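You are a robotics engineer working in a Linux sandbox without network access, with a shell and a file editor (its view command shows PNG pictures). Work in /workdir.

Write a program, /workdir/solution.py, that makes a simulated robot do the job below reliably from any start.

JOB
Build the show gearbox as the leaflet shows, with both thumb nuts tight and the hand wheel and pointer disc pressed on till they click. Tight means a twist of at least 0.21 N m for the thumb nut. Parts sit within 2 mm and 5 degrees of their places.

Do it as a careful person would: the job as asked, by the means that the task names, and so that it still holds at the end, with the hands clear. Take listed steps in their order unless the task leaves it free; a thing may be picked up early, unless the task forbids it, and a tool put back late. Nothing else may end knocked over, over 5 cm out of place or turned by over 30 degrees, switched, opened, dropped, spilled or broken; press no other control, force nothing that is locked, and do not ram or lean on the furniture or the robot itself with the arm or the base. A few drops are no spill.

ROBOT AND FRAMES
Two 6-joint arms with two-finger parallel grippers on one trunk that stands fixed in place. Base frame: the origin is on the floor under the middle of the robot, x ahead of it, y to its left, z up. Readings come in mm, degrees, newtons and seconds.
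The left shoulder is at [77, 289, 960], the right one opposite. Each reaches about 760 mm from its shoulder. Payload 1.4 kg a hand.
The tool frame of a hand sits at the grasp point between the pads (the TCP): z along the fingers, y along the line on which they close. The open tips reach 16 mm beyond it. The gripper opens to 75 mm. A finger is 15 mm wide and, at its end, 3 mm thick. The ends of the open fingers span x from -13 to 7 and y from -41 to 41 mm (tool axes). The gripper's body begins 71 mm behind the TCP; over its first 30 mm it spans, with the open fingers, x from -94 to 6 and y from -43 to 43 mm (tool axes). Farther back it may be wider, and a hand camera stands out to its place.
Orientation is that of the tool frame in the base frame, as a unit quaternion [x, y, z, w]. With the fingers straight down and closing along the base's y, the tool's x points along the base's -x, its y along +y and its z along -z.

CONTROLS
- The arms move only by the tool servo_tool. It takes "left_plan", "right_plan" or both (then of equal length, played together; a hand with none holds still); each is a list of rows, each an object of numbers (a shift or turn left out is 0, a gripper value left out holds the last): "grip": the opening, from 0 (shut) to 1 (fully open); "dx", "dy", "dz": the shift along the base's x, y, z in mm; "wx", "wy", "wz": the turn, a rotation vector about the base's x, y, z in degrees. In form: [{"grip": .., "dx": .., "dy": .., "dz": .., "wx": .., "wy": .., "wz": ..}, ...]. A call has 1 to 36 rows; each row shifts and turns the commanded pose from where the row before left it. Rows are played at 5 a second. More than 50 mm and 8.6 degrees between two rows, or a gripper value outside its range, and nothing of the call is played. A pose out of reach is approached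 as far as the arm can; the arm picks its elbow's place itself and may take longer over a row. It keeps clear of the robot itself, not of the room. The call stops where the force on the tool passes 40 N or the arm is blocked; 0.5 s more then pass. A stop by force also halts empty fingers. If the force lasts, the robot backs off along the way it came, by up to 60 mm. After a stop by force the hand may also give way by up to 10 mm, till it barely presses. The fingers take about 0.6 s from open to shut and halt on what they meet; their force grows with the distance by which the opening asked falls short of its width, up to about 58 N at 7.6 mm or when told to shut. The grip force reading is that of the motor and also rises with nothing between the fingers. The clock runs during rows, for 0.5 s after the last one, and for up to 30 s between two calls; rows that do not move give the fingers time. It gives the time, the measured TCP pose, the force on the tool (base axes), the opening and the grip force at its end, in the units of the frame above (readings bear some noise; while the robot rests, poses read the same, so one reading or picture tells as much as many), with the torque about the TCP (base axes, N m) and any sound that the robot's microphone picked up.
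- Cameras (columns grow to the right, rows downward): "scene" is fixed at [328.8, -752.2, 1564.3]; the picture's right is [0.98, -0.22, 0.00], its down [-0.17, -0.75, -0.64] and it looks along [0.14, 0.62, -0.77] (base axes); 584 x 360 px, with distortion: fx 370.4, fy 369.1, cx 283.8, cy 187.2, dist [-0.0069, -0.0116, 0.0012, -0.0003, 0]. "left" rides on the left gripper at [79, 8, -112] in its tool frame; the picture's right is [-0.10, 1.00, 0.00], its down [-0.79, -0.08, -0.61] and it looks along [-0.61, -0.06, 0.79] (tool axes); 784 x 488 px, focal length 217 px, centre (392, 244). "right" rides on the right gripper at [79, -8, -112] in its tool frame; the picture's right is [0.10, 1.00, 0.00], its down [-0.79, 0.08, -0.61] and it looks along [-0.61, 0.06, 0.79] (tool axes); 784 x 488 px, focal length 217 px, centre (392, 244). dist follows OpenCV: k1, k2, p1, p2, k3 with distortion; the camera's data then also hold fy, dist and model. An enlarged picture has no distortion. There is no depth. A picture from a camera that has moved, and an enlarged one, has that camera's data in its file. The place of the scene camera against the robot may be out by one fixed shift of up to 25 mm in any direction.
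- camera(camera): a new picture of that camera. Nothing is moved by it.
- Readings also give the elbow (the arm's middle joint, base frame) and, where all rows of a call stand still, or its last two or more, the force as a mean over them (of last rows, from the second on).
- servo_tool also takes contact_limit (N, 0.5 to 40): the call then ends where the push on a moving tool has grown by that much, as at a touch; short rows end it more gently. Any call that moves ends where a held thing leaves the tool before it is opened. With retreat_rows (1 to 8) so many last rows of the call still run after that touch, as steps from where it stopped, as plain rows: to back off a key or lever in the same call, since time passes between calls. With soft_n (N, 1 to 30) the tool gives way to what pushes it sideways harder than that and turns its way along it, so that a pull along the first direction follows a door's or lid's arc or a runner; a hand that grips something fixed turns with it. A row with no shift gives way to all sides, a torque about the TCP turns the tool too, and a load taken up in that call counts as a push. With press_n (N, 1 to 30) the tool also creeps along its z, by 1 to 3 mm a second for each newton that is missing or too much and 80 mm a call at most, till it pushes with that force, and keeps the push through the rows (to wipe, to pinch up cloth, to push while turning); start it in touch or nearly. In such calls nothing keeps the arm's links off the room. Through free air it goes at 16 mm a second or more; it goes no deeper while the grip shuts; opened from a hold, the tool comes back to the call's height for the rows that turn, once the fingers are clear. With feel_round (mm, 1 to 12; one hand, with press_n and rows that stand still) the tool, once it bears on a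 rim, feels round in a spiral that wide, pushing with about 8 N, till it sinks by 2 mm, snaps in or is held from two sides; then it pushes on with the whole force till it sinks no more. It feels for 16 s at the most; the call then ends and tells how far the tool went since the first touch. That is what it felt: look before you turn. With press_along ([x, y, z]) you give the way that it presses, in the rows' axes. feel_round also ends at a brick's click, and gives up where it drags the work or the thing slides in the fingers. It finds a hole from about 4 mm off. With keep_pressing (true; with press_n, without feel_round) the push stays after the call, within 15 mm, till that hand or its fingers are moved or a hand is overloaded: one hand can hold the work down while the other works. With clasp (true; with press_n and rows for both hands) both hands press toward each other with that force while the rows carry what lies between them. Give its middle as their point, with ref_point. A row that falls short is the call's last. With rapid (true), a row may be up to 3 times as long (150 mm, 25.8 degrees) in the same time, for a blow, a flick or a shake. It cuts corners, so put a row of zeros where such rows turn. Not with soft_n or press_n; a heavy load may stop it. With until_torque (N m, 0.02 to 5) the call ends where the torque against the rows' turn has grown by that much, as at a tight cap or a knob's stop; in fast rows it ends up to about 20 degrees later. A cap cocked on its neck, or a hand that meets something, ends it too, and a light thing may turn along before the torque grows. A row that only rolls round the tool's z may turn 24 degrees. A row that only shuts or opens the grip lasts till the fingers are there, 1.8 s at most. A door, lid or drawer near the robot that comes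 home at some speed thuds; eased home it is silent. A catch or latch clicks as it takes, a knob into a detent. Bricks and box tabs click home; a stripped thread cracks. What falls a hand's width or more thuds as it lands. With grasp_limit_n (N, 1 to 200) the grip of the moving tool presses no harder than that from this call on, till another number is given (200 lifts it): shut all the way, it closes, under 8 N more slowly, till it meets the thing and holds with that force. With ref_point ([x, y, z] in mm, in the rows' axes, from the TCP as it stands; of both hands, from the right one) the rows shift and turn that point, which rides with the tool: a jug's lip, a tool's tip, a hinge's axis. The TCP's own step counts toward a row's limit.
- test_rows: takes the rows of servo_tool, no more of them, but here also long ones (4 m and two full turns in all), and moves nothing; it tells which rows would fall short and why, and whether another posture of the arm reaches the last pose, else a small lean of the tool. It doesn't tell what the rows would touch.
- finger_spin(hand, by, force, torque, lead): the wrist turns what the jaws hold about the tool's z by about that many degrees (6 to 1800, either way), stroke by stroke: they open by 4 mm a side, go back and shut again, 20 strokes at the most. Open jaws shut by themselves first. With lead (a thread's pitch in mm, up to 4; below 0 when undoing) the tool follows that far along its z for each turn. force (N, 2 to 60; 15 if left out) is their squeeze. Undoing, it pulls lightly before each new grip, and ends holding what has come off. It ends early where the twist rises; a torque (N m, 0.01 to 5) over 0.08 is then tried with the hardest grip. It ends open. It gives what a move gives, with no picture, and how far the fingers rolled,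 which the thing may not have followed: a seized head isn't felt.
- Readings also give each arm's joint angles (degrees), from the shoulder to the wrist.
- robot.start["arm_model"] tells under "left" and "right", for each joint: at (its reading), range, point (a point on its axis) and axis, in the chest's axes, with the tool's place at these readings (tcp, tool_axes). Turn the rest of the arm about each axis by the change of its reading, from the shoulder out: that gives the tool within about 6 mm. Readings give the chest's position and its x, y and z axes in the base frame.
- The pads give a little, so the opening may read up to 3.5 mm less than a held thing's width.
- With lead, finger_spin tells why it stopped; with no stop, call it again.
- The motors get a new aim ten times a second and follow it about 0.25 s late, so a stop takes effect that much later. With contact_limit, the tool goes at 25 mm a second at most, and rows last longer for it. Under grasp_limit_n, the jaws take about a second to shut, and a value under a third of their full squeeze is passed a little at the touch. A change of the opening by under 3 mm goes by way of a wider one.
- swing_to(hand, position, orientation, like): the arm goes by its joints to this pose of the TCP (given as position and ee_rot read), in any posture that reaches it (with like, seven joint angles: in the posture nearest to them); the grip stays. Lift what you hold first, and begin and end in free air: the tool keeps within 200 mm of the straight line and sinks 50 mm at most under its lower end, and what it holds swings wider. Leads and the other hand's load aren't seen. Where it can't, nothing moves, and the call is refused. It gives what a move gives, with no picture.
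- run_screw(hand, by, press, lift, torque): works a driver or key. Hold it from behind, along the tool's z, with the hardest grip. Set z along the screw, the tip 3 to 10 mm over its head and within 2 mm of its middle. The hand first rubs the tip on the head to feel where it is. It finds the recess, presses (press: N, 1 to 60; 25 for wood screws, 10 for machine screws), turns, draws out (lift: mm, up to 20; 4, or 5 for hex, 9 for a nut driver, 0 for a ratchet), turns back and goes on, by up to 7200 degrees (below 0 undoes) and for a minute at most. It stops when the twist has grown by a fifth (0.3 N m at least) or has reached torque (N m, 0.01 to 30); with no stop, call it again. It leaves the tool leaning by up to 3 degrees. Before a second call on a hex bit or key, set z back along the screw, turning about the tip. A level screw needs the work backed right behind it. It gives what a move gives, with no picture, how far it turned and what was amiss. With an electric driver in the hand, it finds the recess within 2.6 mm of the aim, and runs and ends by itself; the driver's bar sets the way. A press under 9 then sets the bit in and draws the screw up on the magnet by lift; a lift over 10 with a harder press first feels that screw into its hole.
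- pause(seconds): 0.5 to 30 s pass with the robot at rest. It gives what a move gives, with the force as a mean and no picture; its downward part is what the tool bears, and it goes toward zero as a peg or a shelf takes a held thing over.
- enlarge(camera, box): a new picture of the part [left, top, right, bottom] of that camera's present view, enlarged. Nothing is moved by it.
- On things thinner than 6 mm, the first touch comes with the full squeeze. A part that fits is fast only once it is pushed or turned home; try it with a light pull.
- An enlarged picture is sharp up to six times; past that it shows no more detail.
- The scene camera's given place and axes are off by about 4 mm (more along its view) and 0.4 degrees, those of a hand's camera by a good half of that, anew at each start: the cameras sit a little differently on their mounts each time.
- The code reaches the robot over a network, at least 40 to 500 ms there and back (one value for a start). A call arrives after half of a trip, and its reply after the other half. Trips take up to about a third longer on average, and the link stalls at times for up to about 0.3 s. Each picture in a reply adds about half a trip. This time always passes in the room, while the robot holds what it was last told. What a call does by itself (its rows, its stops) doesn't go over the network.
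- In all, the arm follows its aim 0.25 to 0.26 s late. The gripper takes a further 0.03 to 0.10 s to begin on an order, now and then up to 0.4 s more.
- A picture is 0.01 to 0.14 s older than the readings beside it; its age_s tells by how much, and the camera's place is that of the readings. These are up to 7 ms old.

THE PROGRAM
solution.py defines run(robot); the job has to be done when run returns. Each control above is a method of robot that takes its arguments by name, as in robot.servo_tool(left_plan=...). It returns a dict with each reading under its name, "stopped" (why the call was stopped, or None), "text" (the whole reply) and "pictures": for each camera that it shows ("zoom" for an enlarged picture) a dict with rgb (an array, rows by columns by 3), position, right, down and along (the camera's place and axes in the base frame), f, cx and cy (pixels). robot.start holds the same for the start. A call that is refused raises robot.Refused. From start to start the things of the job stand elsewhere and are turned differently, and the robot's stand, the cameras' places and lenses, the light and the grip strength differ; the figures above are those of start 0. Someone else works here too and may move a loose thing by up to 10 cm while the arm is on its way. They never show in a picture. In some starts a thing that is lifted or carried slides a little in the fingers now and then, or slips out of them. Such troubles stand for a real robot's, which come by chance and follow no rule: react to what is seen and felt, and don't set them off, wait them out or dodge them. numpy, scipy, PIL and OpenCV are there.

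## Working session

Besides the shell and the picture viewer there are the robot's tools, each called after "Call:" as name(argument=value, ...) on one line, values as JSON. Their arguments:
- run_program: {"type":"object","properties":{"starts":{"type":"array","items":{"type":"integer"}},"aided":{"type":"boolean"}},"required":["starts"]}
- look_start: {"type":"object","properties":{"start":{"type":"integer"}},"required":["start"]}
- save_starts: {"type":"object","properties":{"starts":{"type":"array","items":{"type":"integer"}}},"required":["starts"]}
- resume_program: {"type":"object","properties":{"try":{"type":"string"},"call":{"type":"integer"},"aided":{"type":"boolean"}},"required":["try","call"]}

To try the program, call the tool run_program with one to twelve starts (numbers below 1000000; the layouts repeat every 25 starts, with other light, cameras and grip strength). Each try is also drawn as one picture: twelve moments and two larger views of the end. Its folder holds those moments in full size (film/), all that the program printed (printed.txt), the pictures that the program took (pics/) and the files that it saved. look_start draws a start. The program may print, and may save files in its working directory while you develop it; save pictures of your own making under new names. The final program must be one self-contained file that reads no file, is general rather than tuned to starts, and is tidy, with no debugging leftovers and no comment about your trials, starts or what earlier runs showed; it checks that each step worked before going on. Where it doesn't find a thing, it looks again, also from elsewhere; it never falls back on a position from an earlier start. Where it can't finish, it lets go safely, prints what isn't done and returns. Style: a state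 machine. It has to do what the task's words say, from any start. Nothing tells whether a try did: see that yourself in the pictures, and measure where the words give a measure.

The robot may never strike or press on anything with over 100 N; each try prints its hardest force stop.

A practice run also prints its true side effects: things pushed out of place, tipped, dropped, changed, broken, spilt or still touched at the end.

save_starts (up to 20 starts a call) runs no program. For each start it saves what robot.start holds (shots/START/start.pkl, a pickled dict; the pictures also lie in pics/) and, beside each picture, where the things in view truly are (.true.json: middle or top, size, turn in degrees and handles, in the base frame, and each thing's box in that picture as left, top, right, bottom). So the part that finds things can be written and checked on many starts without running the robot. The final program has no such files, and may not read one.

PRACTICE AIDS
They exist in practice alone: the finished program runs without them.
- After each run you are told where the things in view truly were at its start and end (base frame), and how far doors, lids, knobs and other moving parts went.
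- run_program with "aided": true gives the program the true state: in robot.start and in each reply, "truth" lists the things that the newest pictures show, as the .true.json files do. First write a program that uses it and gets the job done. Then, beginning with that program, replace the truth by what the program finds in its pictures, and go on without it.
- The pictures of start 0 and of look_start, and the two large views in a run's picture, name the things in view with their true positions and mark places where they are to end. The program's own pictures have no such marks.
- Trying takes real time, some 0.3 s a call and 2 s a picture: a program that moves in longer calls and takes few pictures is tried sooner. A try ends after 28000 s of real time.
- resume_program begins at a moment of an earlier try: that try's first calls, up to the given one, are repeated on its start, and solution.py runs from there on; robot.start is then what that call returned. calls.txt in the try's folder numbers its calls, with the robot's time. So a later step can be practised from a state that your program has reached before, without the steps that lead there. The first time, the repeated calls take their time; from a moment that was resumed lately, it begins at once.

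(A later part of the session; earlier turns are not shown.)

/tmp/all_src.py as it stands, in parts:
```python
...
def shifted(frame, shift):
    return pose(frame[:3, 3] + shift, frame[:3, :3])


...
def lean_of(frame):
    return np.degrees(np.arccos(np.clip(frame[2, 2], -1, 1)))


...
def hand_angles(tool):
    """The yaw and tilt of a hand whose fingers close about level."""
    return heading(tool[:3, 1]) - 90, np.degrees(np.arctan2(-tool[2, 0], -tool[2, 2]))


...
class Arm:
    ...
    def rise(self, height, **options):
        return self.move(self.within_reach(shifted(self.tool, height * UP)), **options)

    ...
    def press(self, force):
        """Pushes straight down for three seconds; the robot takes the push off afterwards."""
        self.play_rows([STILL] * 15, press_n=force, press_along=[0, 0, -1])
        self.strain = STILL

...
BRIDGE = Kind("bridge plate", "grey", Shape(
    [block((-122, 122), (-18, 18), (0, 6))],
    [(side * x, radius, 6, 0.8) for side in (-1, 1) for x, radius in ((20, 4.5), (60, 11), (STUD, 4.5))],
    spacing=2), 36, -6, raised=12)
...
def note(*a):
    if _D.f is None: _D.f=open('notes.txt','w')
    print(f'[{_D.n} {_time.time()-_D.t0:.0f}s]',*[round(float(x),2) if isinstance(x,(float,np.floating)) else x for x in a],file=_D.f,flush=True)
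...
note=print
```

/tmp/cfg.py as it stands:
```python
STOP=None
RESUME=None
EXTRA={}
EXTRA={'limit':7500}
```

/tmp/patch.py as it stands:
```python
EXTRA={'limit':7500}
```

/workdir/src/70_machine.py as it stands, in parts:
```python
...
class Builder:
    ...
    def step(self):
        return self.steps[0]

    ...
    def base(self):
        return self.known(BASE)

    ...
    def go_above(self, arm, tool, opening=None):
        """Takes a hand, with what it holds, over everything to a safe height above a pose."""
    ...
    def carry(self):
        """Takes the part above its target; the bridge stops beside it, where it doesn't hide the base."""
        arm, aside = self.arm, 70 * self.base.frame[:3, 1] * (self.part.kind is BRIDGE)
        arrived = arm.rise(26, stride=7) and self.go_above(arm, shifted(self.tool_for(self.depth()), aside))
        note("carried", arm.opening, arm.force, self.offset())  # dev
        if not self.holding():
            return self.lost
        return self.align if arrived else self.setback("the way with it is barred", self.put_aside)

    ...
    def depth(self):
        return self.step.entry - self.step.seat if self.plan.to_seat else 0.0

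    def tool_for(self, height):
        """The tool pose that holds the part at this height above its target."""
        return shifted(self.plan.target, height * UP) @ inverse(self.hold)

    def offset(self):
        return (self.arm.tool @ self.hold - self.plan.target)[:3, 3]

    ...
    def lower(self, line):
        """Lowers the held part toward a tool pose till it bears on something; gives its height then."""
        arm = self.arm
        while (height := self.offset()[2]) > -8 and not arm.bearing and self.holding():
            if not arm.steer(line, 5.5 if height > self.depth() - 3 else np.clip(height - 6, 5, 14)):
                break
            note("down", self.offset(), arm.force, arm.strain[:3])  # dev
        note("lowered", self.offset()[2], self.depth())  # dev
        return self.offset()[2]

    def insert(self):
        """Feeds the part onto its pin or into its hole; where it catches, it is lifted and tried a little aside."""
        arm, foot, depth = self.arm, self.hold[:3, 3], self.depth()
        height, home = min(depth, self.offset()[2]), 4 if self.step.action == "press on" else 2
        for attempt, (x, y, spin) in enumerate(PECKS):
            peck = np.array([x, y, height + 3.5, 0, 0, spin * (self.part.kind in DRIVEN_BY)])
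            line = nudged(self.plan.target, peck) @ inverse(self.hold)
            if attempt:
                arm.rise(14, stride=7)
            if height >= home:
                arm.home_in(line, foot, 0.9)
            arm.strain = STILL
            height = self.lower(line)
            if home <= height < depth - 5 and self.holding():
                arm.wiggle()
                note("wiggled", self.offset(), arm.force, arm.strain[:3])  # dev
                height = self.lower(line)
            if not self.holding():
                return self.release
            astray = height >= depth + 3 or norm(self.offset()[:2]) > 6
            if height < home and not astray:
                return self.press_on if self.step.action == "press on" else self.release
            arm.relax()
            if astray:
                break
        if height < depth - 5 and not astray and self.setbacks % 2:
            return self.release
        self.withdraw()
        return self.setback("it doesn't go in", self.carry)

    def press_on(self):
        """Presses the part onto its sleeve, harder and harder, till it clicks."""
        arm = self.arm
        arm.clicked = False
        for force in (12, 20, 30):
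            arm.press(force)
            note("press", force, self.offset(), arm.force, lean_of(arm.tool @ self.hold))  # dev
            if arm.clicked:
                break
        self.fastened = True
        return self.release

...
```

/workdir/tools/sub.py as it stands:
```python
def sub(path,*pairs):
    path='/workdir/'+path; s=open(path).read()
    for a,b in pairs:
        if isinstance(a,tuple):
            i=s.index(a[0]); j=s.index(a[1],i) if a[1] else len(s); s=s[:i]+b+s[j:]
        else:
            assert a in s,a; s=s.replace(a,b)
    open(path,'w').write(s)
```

```bash
cd /workdir && ls runs/025_start146 | head -20; sed -n 500,520p runs/025_start146/calls.txt | cut -c1-250; cat runs/025_start146/printed.txt | tail -5; cat src/90_run.py; cat tools/final.sh tools/mk.sh; df -h /workdir | tail -1
```

```text
calls.txt
ck0.pkl
ck1.pkl
ck10.pkl
ck11.pkl
ck12.pkl
ck13.pkl
ck14.pkl
ck15.pkl
ck16.pkl
ck17.pkl
ck18.pkl
ck19.pkl
ck2.pkl
ck20.pkl
ck21.pkl
ck22.pkl
ck3.pkl
ck4.pkl
ck5.pkl
500 750.1 s servo_tool
501 753.7 s servo_tool
502 753.9 s camera
503 754.2 s enlarge
504 754.5 s enlarge
505 757.3 s servo_tool
506 758.6 s servo_tool
507 759.5 s servo_tool
508 760.4 s servo_tool
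509 761.3 s servo_tool
510 762.4 s servo_tool
511 763.4 s servo_tool
512 764.5 s servo_tool
513 765.9 s servo_tool
514 766.8 s servo_tool
515 767.9 s servo_tool
516 769.0 s servo_tool
517 770.3 s servo_tool
518 771.8 s servo_tool
519 773.0 s servo_tool
520 774.0 s servo_tool
pillar: not where it was
The gearbox is built.
steps done 22 real 4292 cpu 131 MB 299
def run(robot):
    builder = Builder(robot)
    state = builder.survey
    while state:
        try:
            state = state()
        except (robot.Refused, ValueError) as error:
            state = builder.fault(error)
#!/bin/bash
# tidy build: src/*.py without the dev lines -> solution.py (or $1)
cd /workdir; python3 - "${1:-solution.py}" <<'PY'
import sys,glob,ast,builtins
parts=[''.join(l for l in open(f) if not l.rstrip().endswith('# dev')).rstrip('\n') for f in sorted(glob.glob('src/*.py'))]
s='\n\n\n'.join(parts)+'\n'; open(sys.argv[1],'w').write(s); t=ast.parse(s)
loads={n.id for n in ast.walk(t) if isinstance(n,ast.Name) and isinstance(n.ctx,ast.Load)}; attrs={n.attr for n in ast.walk(t) if isinstance(n,ast.Attribute) and isinstance(n.ctx,ast.Load)}
stores={n.id for n in ast.walk(t) if isinstance(n,ast.Name) and isinstance(n.ctx,ast.Store)}|{n.name for n in ast.walk(t) if isinstance(n,(ast.FunctionDef,ast.ClassDef,ast.ExceptHandler))}|{(a.asname or a.name) for n in ast.walk(t) if isinstance(n,(ast.Import,ast.ImportFrom)) for a in n.names}|{n.arg for n in ast.walk(t) if isinstance(n,ast.arg)}
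print('undefined',loads-stores-set(dir(builtins))); print('unused',stores-loads-attrs,{n.attr for n in ast.walk(t) if isinstance(n,ast.Attribute) and isinstance(n.ctx,ast.Store)}-attrs)
for f in ast.walk(t):
    if isinstance(f,ast.FunctionDef):
        N=[n for n in ast.walk(f) if isinstance(n,ast.Name)]; u=({n.id for n in N if isinstance(n.ctx,ast.Store)}|{a.arg for a in f.args.args})-{n.id for n in N if isinstance(n.ctx,ast.Load)}-{'_','self'}
        if u: print('unused local',f.name,u)
L=s.splitlines(); print(len(L),'lines')
for k,l in enumerate(L):
    if len(l)>120: print('long',k+1,len(l),l.strip())
PY
#!/bin/bash
# usage: mk.sh STOP [run step]  : dev build; prints the call number to resume from
cd /workdir; R=None; [ -n "$2" ] && R="'/workdir/runs/$2/ck$3.pkl'" && grep -m1 "=== step $3\$" runs/$2/notes.txt
printf "STOP=${1:-None}\nRESUME=$R\nEXTRA={}\n" > /tmp/cfg.py; [ -f /tmp/patch.py ] && cat /tmp/patch.py >> /tmp/cfg.py
tools/build.sh tools/devrun.py /tmp/cfg.py
/dev/vda        252G   18G   64G  22% /
```

```bash
cd /workdir && cat src/55_find.py
```

```text
# ---------------------------------------------------------------- finding things

SEEN = 0.45  # the share of a part's edges that pictures have to bear out


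def calibrate_mount(arm, whole_views, views):
    """Finds where the camera sits from enlarged pictures of the open fingertips."""
    misses = [difference(view.read_mount, arm.read_mount) for view in whole_views]
    arm.read_mount = nudged(arm.read_mount, np.mean(misses, 0))
    fingers = Shape(finger(-1, views[0].opening / 2, 2) + finger(1, views[0].opening / 2, 2), spacing=0.5)
    fingers.sharp[:] = False
    for view in views:
        view.frame = arm.read_mount
    fit = search(fingers, [np.eye(4)], views, box_grid(1.5, 12, 12), blur=0.8)
    fit = search(fingers, [fit.frame], views, box_grid(0.5, 2.5, 5), blur=0.3)
    fit = search(fingers, [fit.frame], views, box_grid(0.2, 0.8, 1.6), blur=0.15)
    arm.mount_shift = -fit.frame[:3, 3]


BENCH_TINT = np.array([0.59, 0.69, 0.80])
# Ranges of hue, saturation and brightness, in pictures balanced so that the bench has its usual tint.
COLOURS = {
    "red": ((-25, 10), (0.4, 1), (0.2, 9)),
    "orange": ((12, 32), (0.4, 1), (0.3, 9)),
    "brass": ((30, 54), (0.35, 1), (0.12, 9)),
    "yellow": ((38, 68), (0.35, 1), (0.25, 9)),
    "green": ((105, 165), (0.35, 1), (0.15, 9)),
    "blue": ((200, 235), (0.47, 1), (0.25, 9)),
}
# Glare makes the bench look grey and steel mirrors its blue, so several lines are drawn between the two.
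GREY_LIMITS = (0.12, 0.16, 0.205)
COLOURS.update({("grey", limit): ((-25, 335), (0, limit), (0, 9)) for limit in GREY_LIMITS})
COLOURS.update({("bench", limit): ((198, 224), (limit, 0.44), (0.28, 9)) for limit in GREY_LIMITS})


def bench_colour(views):
    """The bench's colour as one camera sees it: the commonest tint before the robot."""
    spots = grid(([12, 0, 0], 16), ([0, 12, 0], 40)) + [430, 0, BENCH]
    sights = (sight(view, spots) for view in views)
    alike = seen = np.concatenate([sample(smoothed(view), pixels[weight > 0])
                                   for view, (pixels, weight) in zip(views, sights)])
    for _ in range(4):
        gaps = norm(unit(seen) - unit(np.median(alike, 0)))
        alike = seen[gaps <= np.quantile(gaps, 0.4)]
    return np.median(alike, 0)


def colour_masks(view):
    hsv = cv2.cvtColor(smoothed(view) * np.float32(BENCH_TINT / view.arm.bench_colour), cv2.COLOR_RGB2HSV)
    hsv[..., 0] = (hsv[..., 0] + 25) % 360 - 25
    return {colour: cv2.inRange(hsv, *np.array(ranges, float).T) for colour, ranges in COLOURS.items()}


def sight(view, points):
    """Pixels of room points in a whole picture, and how well it shows each: 0 if not at all."""
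    if "hand" not in view.cache:
        view.cache["hand"] = hand_mask(view).astype(np.uint8)
    pixels, depth = view.project(points)
    distance = norm(points - view.eye)
    steepness = (view.eye[2] - points[..., 2]) / distance
    shown = view.shows(pixels, depth) & (sample(view.cache["hand"], pixels) == 0) & (steepness > 0.3)
    return pixels, shown * steepness * (200 / distance) ** 2


def views_of(views, point, count):
    """The whole pictures that show a point best."""
    weights = np.array([sight(view, point[None])[1][0] for view in views])
    return [views[k] for k in np.argsort(-weights)[:count] if weights[k] > 0.06 * weights.max()]


class Mosaic:
    """The bench from above: at each spot, the share of the pictures that see a colour there."""

    STEP, CORNER, SIZE = 2.0, np.array([130.0, -760.0]), (360, 700)
    SPOTS = CORNER + STEP * np.moveaxis(np.indices(SIZE), 0, -1)

    def __init__(self, views, height):
        spots = np.dstack([self.SPOTS, np.full(self.SIZE, BENCH + height)])
        total, votes = 1e-9, dict.fromkeys(COLOURS, 0)
        for view in views:
            pixels, weight = map(np.float32, sight(view, spots))
            total += 255 * weight
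            for colour, mask in colour_masks(view).items():
                votes[colour] += weight * sample(mask, pixels)
        self.views, self.shares = views, {colour: votes[colour] / total for colour in COLOURS}

    def bare(self, limit, gain=3):
        return np.minimum(gain * self.shares["bench", limit], 1)

    def match(self, kind, inside, around):
        """At each spot, how far one area shows a kind's colour and the area around it the bench."""
        scores = []
        for limit in GREY_LIMITS if kind.colour == "grey" else GREY_LIMITS[:1]:
            coloured = cv2.filter2D(self.shares[("grey", limit) if kind.colour == "grey" else kind.colour], -1, inside)
            bare = self.bare(limit, 1 if kind is BASE else 3)
            scores.append(np.minimum(2 * coloured, 1) * cv2.filter2D(bare, -1, around - inside))
        return np.max(scores, 0)

    def blobs(self, kind, rest, weights=1.0):
        """Poses at which the outline of a part, resting like this, covers a patch of its colour; the best first."""
        corners = apply(rest, kind.shape.corners)
        corners = corners[ConvexHull(corners[:, :2]).vertices]
        reach = norm(corners[:, :2]).max()
        half = int(reach / self.STEP) + 8
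        is_round = np.ptp(corners[:, :2], axis=0).min() > 1.8 * reach
        best, best_yaw = np.zeros(self.SIZE, np.float32), np.zeros(self.SIZE)
        for yaw in [0.0] if is_round else np.linspace(0, 180, int(0.7 * reach) + 4, endpoint=False):
            inside = np.zeros((2 * half + 1,) * 2, np.uint8)
            cv2.fillConvexPoly(inside, np.int32((corners @ turn([0, 0, -yaw]))[:, 1::-1] / self.STEP + half + 0.5), 1)
            away = cv2.distanceTransform(1 - inside, cv2.DIST_L2, 3)
            score = self.match(kind, *(np.float32(area / area.sum()) for area in (inside, (away > 2) & (away < 6))))
            best_yaw[score > best], best = yaw, np.maximum(best, score)
        best = cv2.GaussianBlur(best, (0, 0), 1)
        best *= (best == ndimage.maximum_filter(best, 15)) * weights
        while best.max() > 0.2:
            peak = np.unravel_index(best.argmax(), self.SIZE)
            yield pose([*self.SPOTS[peak], BENCH], turn([0, 0, best_yaw[peak]])) @ rest, best[peak]
            best[norm(self.SPOTS - self.SPOTS[peak]) < max(reach / 2, 10)] = 0


class Bench:
    """Maps of the bench: its top, where nothing but the kit stands on it, and how high all else may be."""

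    def __init__(self):
        self.top = self.free = np.zeros(Mosaic.SIZE, bool)

    def outline(self, mosaic):
        patches = ndimage.label(mosaic.bare(GREY_LIMITS[0]) > 0.5)[0]
        largest = patches == np.bincount(patches[patches > 0]).argmax()
        self.top = cv2.fillConvexPoly(np.uint8(largest), cv2.convexHull(cv2.findNonZero(np.uint8(largest))), 1) > 0
        self.free = largest & ((Mosaic.SPOTS[..., 0] < 350) | (mosaic.bare(GREY_LIMITS[1]) > 0.5))

    def account_for(self, things):
        for thing in things:
            self.free = self.free | self.top & (norm(Mosaic.SPOTS - thing.middle[:2]) < thing.kind.shape.radius + 15)

    def heights(self):
        taken = ndimage.binary_opening(np.maximum.accumulate(self.top, axis=0) & ~self.free, iterations=6)
        return np.uint8(np.minimum(60 * taken + 3 * Mosaic.STEP * ndimage.distance_transform_edt(taken), 220))


@dataclass(eq=False)
class Thing:
    kind: Kind
    frame: np.ndarray
    merit: float = 0.0
    placed: bool = False

    @property
    def middle(self):
        return apply(self.frame, self.kind.shape.middle)

    def box(self, margin):
        corners = self.kind.shape.corners
        return apply(self.frame, block(*zip(corners.min(0) - margin, corners.max(0) + margin)))


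def in_the_way(things, hand=()):
    """For a view, the bodies that may hide something: its own hand, these things and another hand."""
    return lambda view: [*hand_bodies(view.tool, view.opening), *hand,
                         *((thing.kind.shape, thing.frame) for thing in things)]


def locate(kind, frame, views, across, height, others=()):
    """Fits a part that rests roughly at this pose, turned any way about the vertical."""
    hiding, middle = in_the_way(others), kind.shape.middle
    shifts, blur, fallen = box_grid(1.3, across, height), 0.9, 20 < lean_of(frame) < 160
    for step, count in ((15, 24),) if fallen else kind.spins or ((0, 1),):
        frames = [turn_about(apply(frame, middle), step * k * UP) @ frame for k in range(count)]
        frame = search(kind.shape, frames, views, shifts, hiding, blur).frame
        fit = refine(kind.shape, frame, views, spread(2, max(height / 3, 0.4), 0.5, 3 + 5 * fallen), hiding,
                     pivot=middle, reaches=(2.5, 1.6, 1.0, 0.6, 0.4))
        frame, shifts, blur = fit.frame, np.zeros((1, 3)), 0.4
    return fit


def candidates(mosaic, kind, rest, count, known, height=0.0, weights=1.0):
    """Things of one kind that the mosaic seems to show resting like this, where no known thing is."""
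    blobs = ((frame, score) for frame, score in mosaic.blobs(kind, rest, weights)
             if not any(overlap(Thing(kind, frame), other) for other in known))
    for frame, score in itertools.islice(blobs, 14):
        views = views_of(mosaic.views, frame[:3, 3], 6 if kind.shape.radius < 50 else 12)
        fit = locate(kind, frame, views, 10, height, known)
        merit = fit.support + 0.4 * score
        if fit.support > SEEN and merit > (0.87 if kind.colour == "grey" else 0.8):
            yield Thing(kind, fit.frame, merit)
            count -= fit.support > 0.72
        if not count:
            return


def best_of(things, wanted):
    """The likeliest things of the wanted kinds that don't stand in each other."""
    found, wanted = [], list(wanted)
    for thing in sorted(things, key=lambda thing: -thing.merit):
        note("  candidate", thing.kind.name, thing.middle, lean_of(thing.frame), thing.merit)  # dev
        if thing.kind in wanted and not any(overlap(thing, other) for other in found):
            wanted.remove(thing.kind)
            found.append(thing)
    return found


def find(mosaic, wanted, known, height=1.3):
    """Things of the wanted kinds that stand as they were laid out."""
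    return best_of([thing for kind in dict.fromkeys(wanted) for thing in
                    candidates(mosaic, kind, pose(kind.raised * UP), wanted.count(kind), known, height)], wanted)


def find_strays(mosaic, wanted, known, free):
    """Things of the wanted kinds that rest on the bench in any way; fallen ones only where it was free."""
    things = []
    for kind in dict.fromkeys(wanted):
        count = wanted.count(kind)
        # A standing shaft mirrors the bench, so that only its top shows.
        upright = Mosaic(mosaic.views, kind.shape.height - 2) if kind is SHAFT else mosaic
        for height in (0, kind.raised) if kind is BRIDGE else (0,):
            things += candidates(upright, kind, pose(height * UP), count, known, weights=1 + free)
        for lean in kind.leans:
            things += candidates(mosaic, kind, kind.resting(lean), count, known, weights=2 * free)
    return best_of(things, wanted)


def support_for(thing, views, things):
    """How well whole pictures bear out that a thing is where it is thought to be."""
    hiding = in_the_way([other for other in things if other is not thing])
    views = views_of(views, thing.middle, 8)
    return refine(thing.kind.shape, thing.frame, views, spread(0.7, 0.4, 0.3, 2), hiding).support


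def overlap(one, other):
    """Whether, seen from above, the middle of either thing lies on the other."""
    plumb = np.arange(-30, 31, 3)[:, None] * UP
    return any(a.kind.shape.distance(apply(inverse(a.frame), b.middle + plumb)).min() < 3
               for a, b in ((one, other), (other, one)))


def thing_equations(views, things, reach):
    """Normal equations for the views' poses from the outlines of things that stand on the bench."""
    matrix, pull, updates = np.zeros((6 * len(views),) * 2), np.zeros(6 * len(views)), []
    for thing in things:
        centre, hiding = thing.frame[:3, 3], in_the_way([other for other in things if other is not thing])
        own = np.linalg.inv(spread(10, 0.4, 0.25, 5))
        own_pull = own @ difference(thing.frame, standing(thing.frame, thing.kind.raised))
        mixed = np.zeros((len(pull), 6))
        for view in views_of(views, centre, 14):
            contour = Contour(view, thing.kind.shape, thing.frame, hiding(view), most=300)
            if len(contour.index) > 8:
                block, drag = contour.equations(thing.frame, reach)
                carry = -np.block([[np.eye(3), -np.radians(skew(centre - view.eye))], [np.zeros((3, 3)), np.eye(3)]])
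                part = slice(6 * views.index(view), 6 * views.index(view) + 6)
                own, own_pull, mixed[part] = own + block, own_pull - drag, carry.T @ block
                matrix[part, part] += carry.T @ block @ carry
                pull[part] -= carry.T @ drag
        matrix -= mixed @ np.linalg.solve(own, mixed.T)
        pull -= mixed @ np.linalg.solve(own, own_pull)
        updates.append((own, own_pull, mixed))

    def move_things(view_steps):
        for thing, (own, own_pull, mixed) in zip(things, updates):
            thing.frame = nudged(thing.frame, -np.linalg.solve(own, own_pull + view_steps @ mixed))

    return matrix, pull, move_things


def standing(frame, height=0.0):
    """The pose set upright, at this height above the bench."""
    return pose([*frame[:2, 3], BENCH + height], turn(turn_between(frame[:3, 2], UP)) @ frame[:3, :3])


def calibrate_by_things(arms, views, things, reaches):
    for reach in reaches:
        matrix, pull, move_things = thing_equations(views, things, reach)
        move_things(adjust(arms, views, matrix, pull))
```

```bash
cd /workdir && cat > /tmp/e.py <<'EOF'
exec(open('/workdir/tools/sub.py').read())
sub('src/70_machine.py',
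('''        """Takes the part above its target; the bridge stops beside it, where it doesn't hide the base."""
        arm, aside = self.arm, 70 * self.base.frame[:3, 1] * (self.part.kind is BRIDGE)
        arrived = arm.rise(26, stride=7) and self.go_above(arm, shifted(self.tool_for(self.depth()), aside))
''','''        """Takes the part above its target; the bridge stops short where it would hide the base from the camera."""
        arm, goal, across = self.arm, self.tool_for(self.depth()), self.base.frame[:3, 1]
        if self.part.kind is BRIDGE and hand_angles(goal)[1] > 35:
            goal = shifted(goal, 70 * np.sign((arm.foot - self.base.middle) @ across) * across)
        arrived = arm.rise(26, stride=7) and self.go_above(arm, goal)
'''),
('''        height, home = min(depth, self.offset()[2]), 4 if self.step.action == "press on" else 2
''','''        height, home = min(depth, self.offset()[2]), 4 if self.step.action == "press on" else 2
        arm.clicked = False
'''),
('''        arm = self.arm
        arm.clicked = False
        for force in (12, 20, 30):
            arm.press(force)
            note("press", force, self.offset(), arm.force, lean_of(arm.tool @ self.hold))  # dev
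            if arm.clicked:
                break
''','''        for force in (12, 20, 30):
            self.arm.press(force)
            note("press", force, self.offset(), self.arm.force, lean_of(self.arm.tool @ self.hold))  # dev
            if self.arm.clicked:
                break
'''))
EOF
python3 /tmp/e.py; grep -h "press [0-9]" runs/025_*/notes.txt runs/024_*/notes.txt runs/023_*/notes.txt | awk '{print $4}' | sort | uniq -c; grep -h -B3 "press 20" runs/02[345]_*/notes.txt | cut -c1-150 | head -40
```

```text
     52 12
     52 20
     52 30
[829 4496s] lowered -1.25 10.0
[829 4496s] -- press_on
[830 4512s] press 12 [ 0.47  0.91 -3.13] [-0.54  0.05  9.93] 1.19
[831 4529s] press 20 [ 1.38  1.63 -5.32] [-3.07 -2.52 17.71] 1.56
--
[865 4618s] lowered -0.74 10.0
[865 4618s] -- press_on
[866 4640s] press 12 [ 1.27  0.01 -2.89] [ 1.2   0.71 11.12] 0.57
[867 4667s] press 20 [ 1.48  1.06 -5.03] [-1.51 -1.11 17.77] 1.17
--
[879 5081s] lowered -1.16 10.0
[879 5081s] -- press_on
[880 5104s] press 12 [ 0.57  0.49 -1.61] [ 0.66  0.36 11.21] 0.62
[881 5126s] press 20 [ 0.93  0.44 -2.49] [-1.02 -0.65 18.36] 1.09
--
[911 5238s] lowered -0.96 10.0
[911 5238s] -- press_on
[912 5262s] press 12 [ 1.18  0.91 -1.23] [-2.17 -0.35 11.99] 0.42
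[913 5290s] press 20 [ 1.53  0.67 -1.58] [-4.64 -1.05 19.56] 0.65
--
[881 4604s] lowered -1.02 10.0
[881 4604s] -- press_on
[882 4624s] press 12 [ 0.84  1.57 -2.03] [ 0.81  0.35 11.68] 0.44
[883 4645s] press 20 [ 0.92  1.79 -4.27] [-2.3  -2.19 17.77] 1.21
--
[913 4748s] lowered -1.03 10.0
[913 4748s] -- press_on
[914 4776s] press 12 [ 0.58  1.13 -2.77] [ 0.34  0.03 11.37] 0.51
[915 4812s] press 20 [ 1.22  0.68 -4.19] [-2.48 -1.02 18.36] 0.88
--
[1012 5317s] lowered -0.59 10.0
[1012 5317s] -- press_on
[1013 5340s] press 12 [ 1.16  0.56 -0.78] [-1.92 -0.64 13.01] 0.3
[1014 5363s] press 20 [ 1.32  1.06 -1.22] [-3.72 -1.66 19.69] 0.52
--
[1041 5468s] lowered -0.7 10.0
[1041 5468s] -- press_on
[1042 5488s] press 12 [ 1.02  0.37 -1.2 ] [-0.65  0.16 12.13] 0.47
[1043 5509s] press 20 [ 1.6   0.34 -1.23] [-2.18 -0.02 19.65] 0.46
--
```

```bash
cd /workdir && for d in runs/02[345]_start*; do echo -n "$(basename $d): presses $(grep -c 'press 12' $d/notes.txt) snaps $(grep -c 'heard:.*\(snap\|click\)' $d/notes.txt) | "; grep -h 'heard:' $d/notes.txt | sed 's/.*heard://' | sort | uniq -c | tr '\n' ';'; echo; done; grep -h -A1 'heard: snap' runs/025_start1[35]*/notes.txt | cut -c1-120 | grep -v '^--' | head -30
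```

```text
023_start18: presses 2 snaps 2 |       2  snap;
023_start19: presses 2 snaps 2 |       2  snap;
023_start20: presses 0 snaps 0 | 
023_start203: presses 2 snaps 2 |       2  snap;
023_start205: presses 2 snaps 2 |       2  snap;
023_start21: presses 0 snaps 0 | 
023_start216: presses 2 snaps 2 |       2  snap;
023_start22: presses 2 snaps 2 |       2  snap;
023_start23: presses 0 snaps 0 |       1  thud;
023_start24: presses 2 snaps 2 |       2  snap;
024_start106: presses 2 snaps 2 |       2  snap;
024_start121: presses 2 snaps 2 |       2  snap;
024_start123: presses 2 snaps 2 |       2  snap;
024_start124: presses 2 snaps 2 |       2  snap;
024_start125: presses 2 snaps 2 |       2  snap;
024_start130: presses 2 snaps 2 |       2  snap;
024_start134: presses 2 snaps 2 |       2  snap;
024_start138: presses 2 snaps 2 |       2  snap;
024_start148: presses 0 snaps 0 | 
024_start20: presses 2 snaps 2 |       2  snap;
025_start131: presses 2 snaps 2 |       2  snap;
025_start137: presses 2 snaps 2 |       2  snap;
025_start146: presses 2 snaps 2 |       2  snap;
025_start149: presses 2 snaps 2 |       2  snap;
025_start150: presses 2 snaps 2 |       2  snap;
025_start155: presses 2 snaps 2 |       2  snap;
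025_start159: presses 2 snaps 2 |       2  snap;
025_start163: presses 2 snaps 2 |       2  snap;
025_start173: presses 2 snaps 2 |       2  snap;
025_start198: presses 2 snaps 2 |       2  snap;
[908 4415s]   ! servo_tool  heard: snap
[908 4415s] down [ 0.11  0.88 -0.1 ] [1.7 1.  3.4] [-0.98 -0.67 -3.99]
[940 4592s]   ! servo_tool  heard: snap
[940 4592s] down [ 0.52 -0.33 -1.03] [-2.9 -1.1  2.2] [-1.83  0.19 -3.65]
[850 3893s]   ! servo_tool  heard: snap
[850 3893s] down [ 1.32  0.87 -0.7 ] [4.3 1.6 3.8] [-3.29 -2.3  -8.71]
[884 4043s]   ! servo_tool  heard: snap
[884 4043s] down [ 1.13  0.31 -1.41] [-6.9 -2.4  1.6] [-1.95 -1.15 -6.21]
[883 4085s]   ! servo_tool  heard: snap
[883 4085s] down [ 0.85  0.76 -0.79] [-1.3 -1.   3.6] [-2.25 -0.85 -5.54]
[913 4197s]   ! servo_tool  heard: snap
[913 4197s] down [ 0.3   0.88 -0.21] [-0.3  1.   1. ] [ 0.25 -2.91 -2.69]
[850 4019s]   ! servo_tool  heard: snap
[850 4019s] down [ 0.96  0.98 -0.78] [-0.7 -0.1  6.3] [-1.84 -1.67 -7.12]
[879 4134s]   ! servo_tool  heard: snap
[879 4134s] down [ 0.9   0.34 -0.8 ] [-0.5 -0.1  6.2] [-2.09 -0.89 -7.79]
[815 3716s]   ! servo_tool  heard: snap
[815 3716s] down [0.81 0.36 0.35] [5.6 2.8 4.5] [-1.34 -0.02 -4.14]
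[847 3874s]   ! servo_tool  heard: snap
[847 3874s] down [ 0.78  0.21 -0.95] [0.7 0.4 6.6] [-0.53 -0.59 -6.06]
```

```bash
cd /workdir && cat /tmp/patch.py && tools/final.sh /tmp/final.py && tools/mk.sh && python3 -c "import solution"
```

```text
EXTRA={'limit':7500}
undefined set()
unused {'__lt__', '__init__', '_'} set()
1949 lines
2061 solution.py
```

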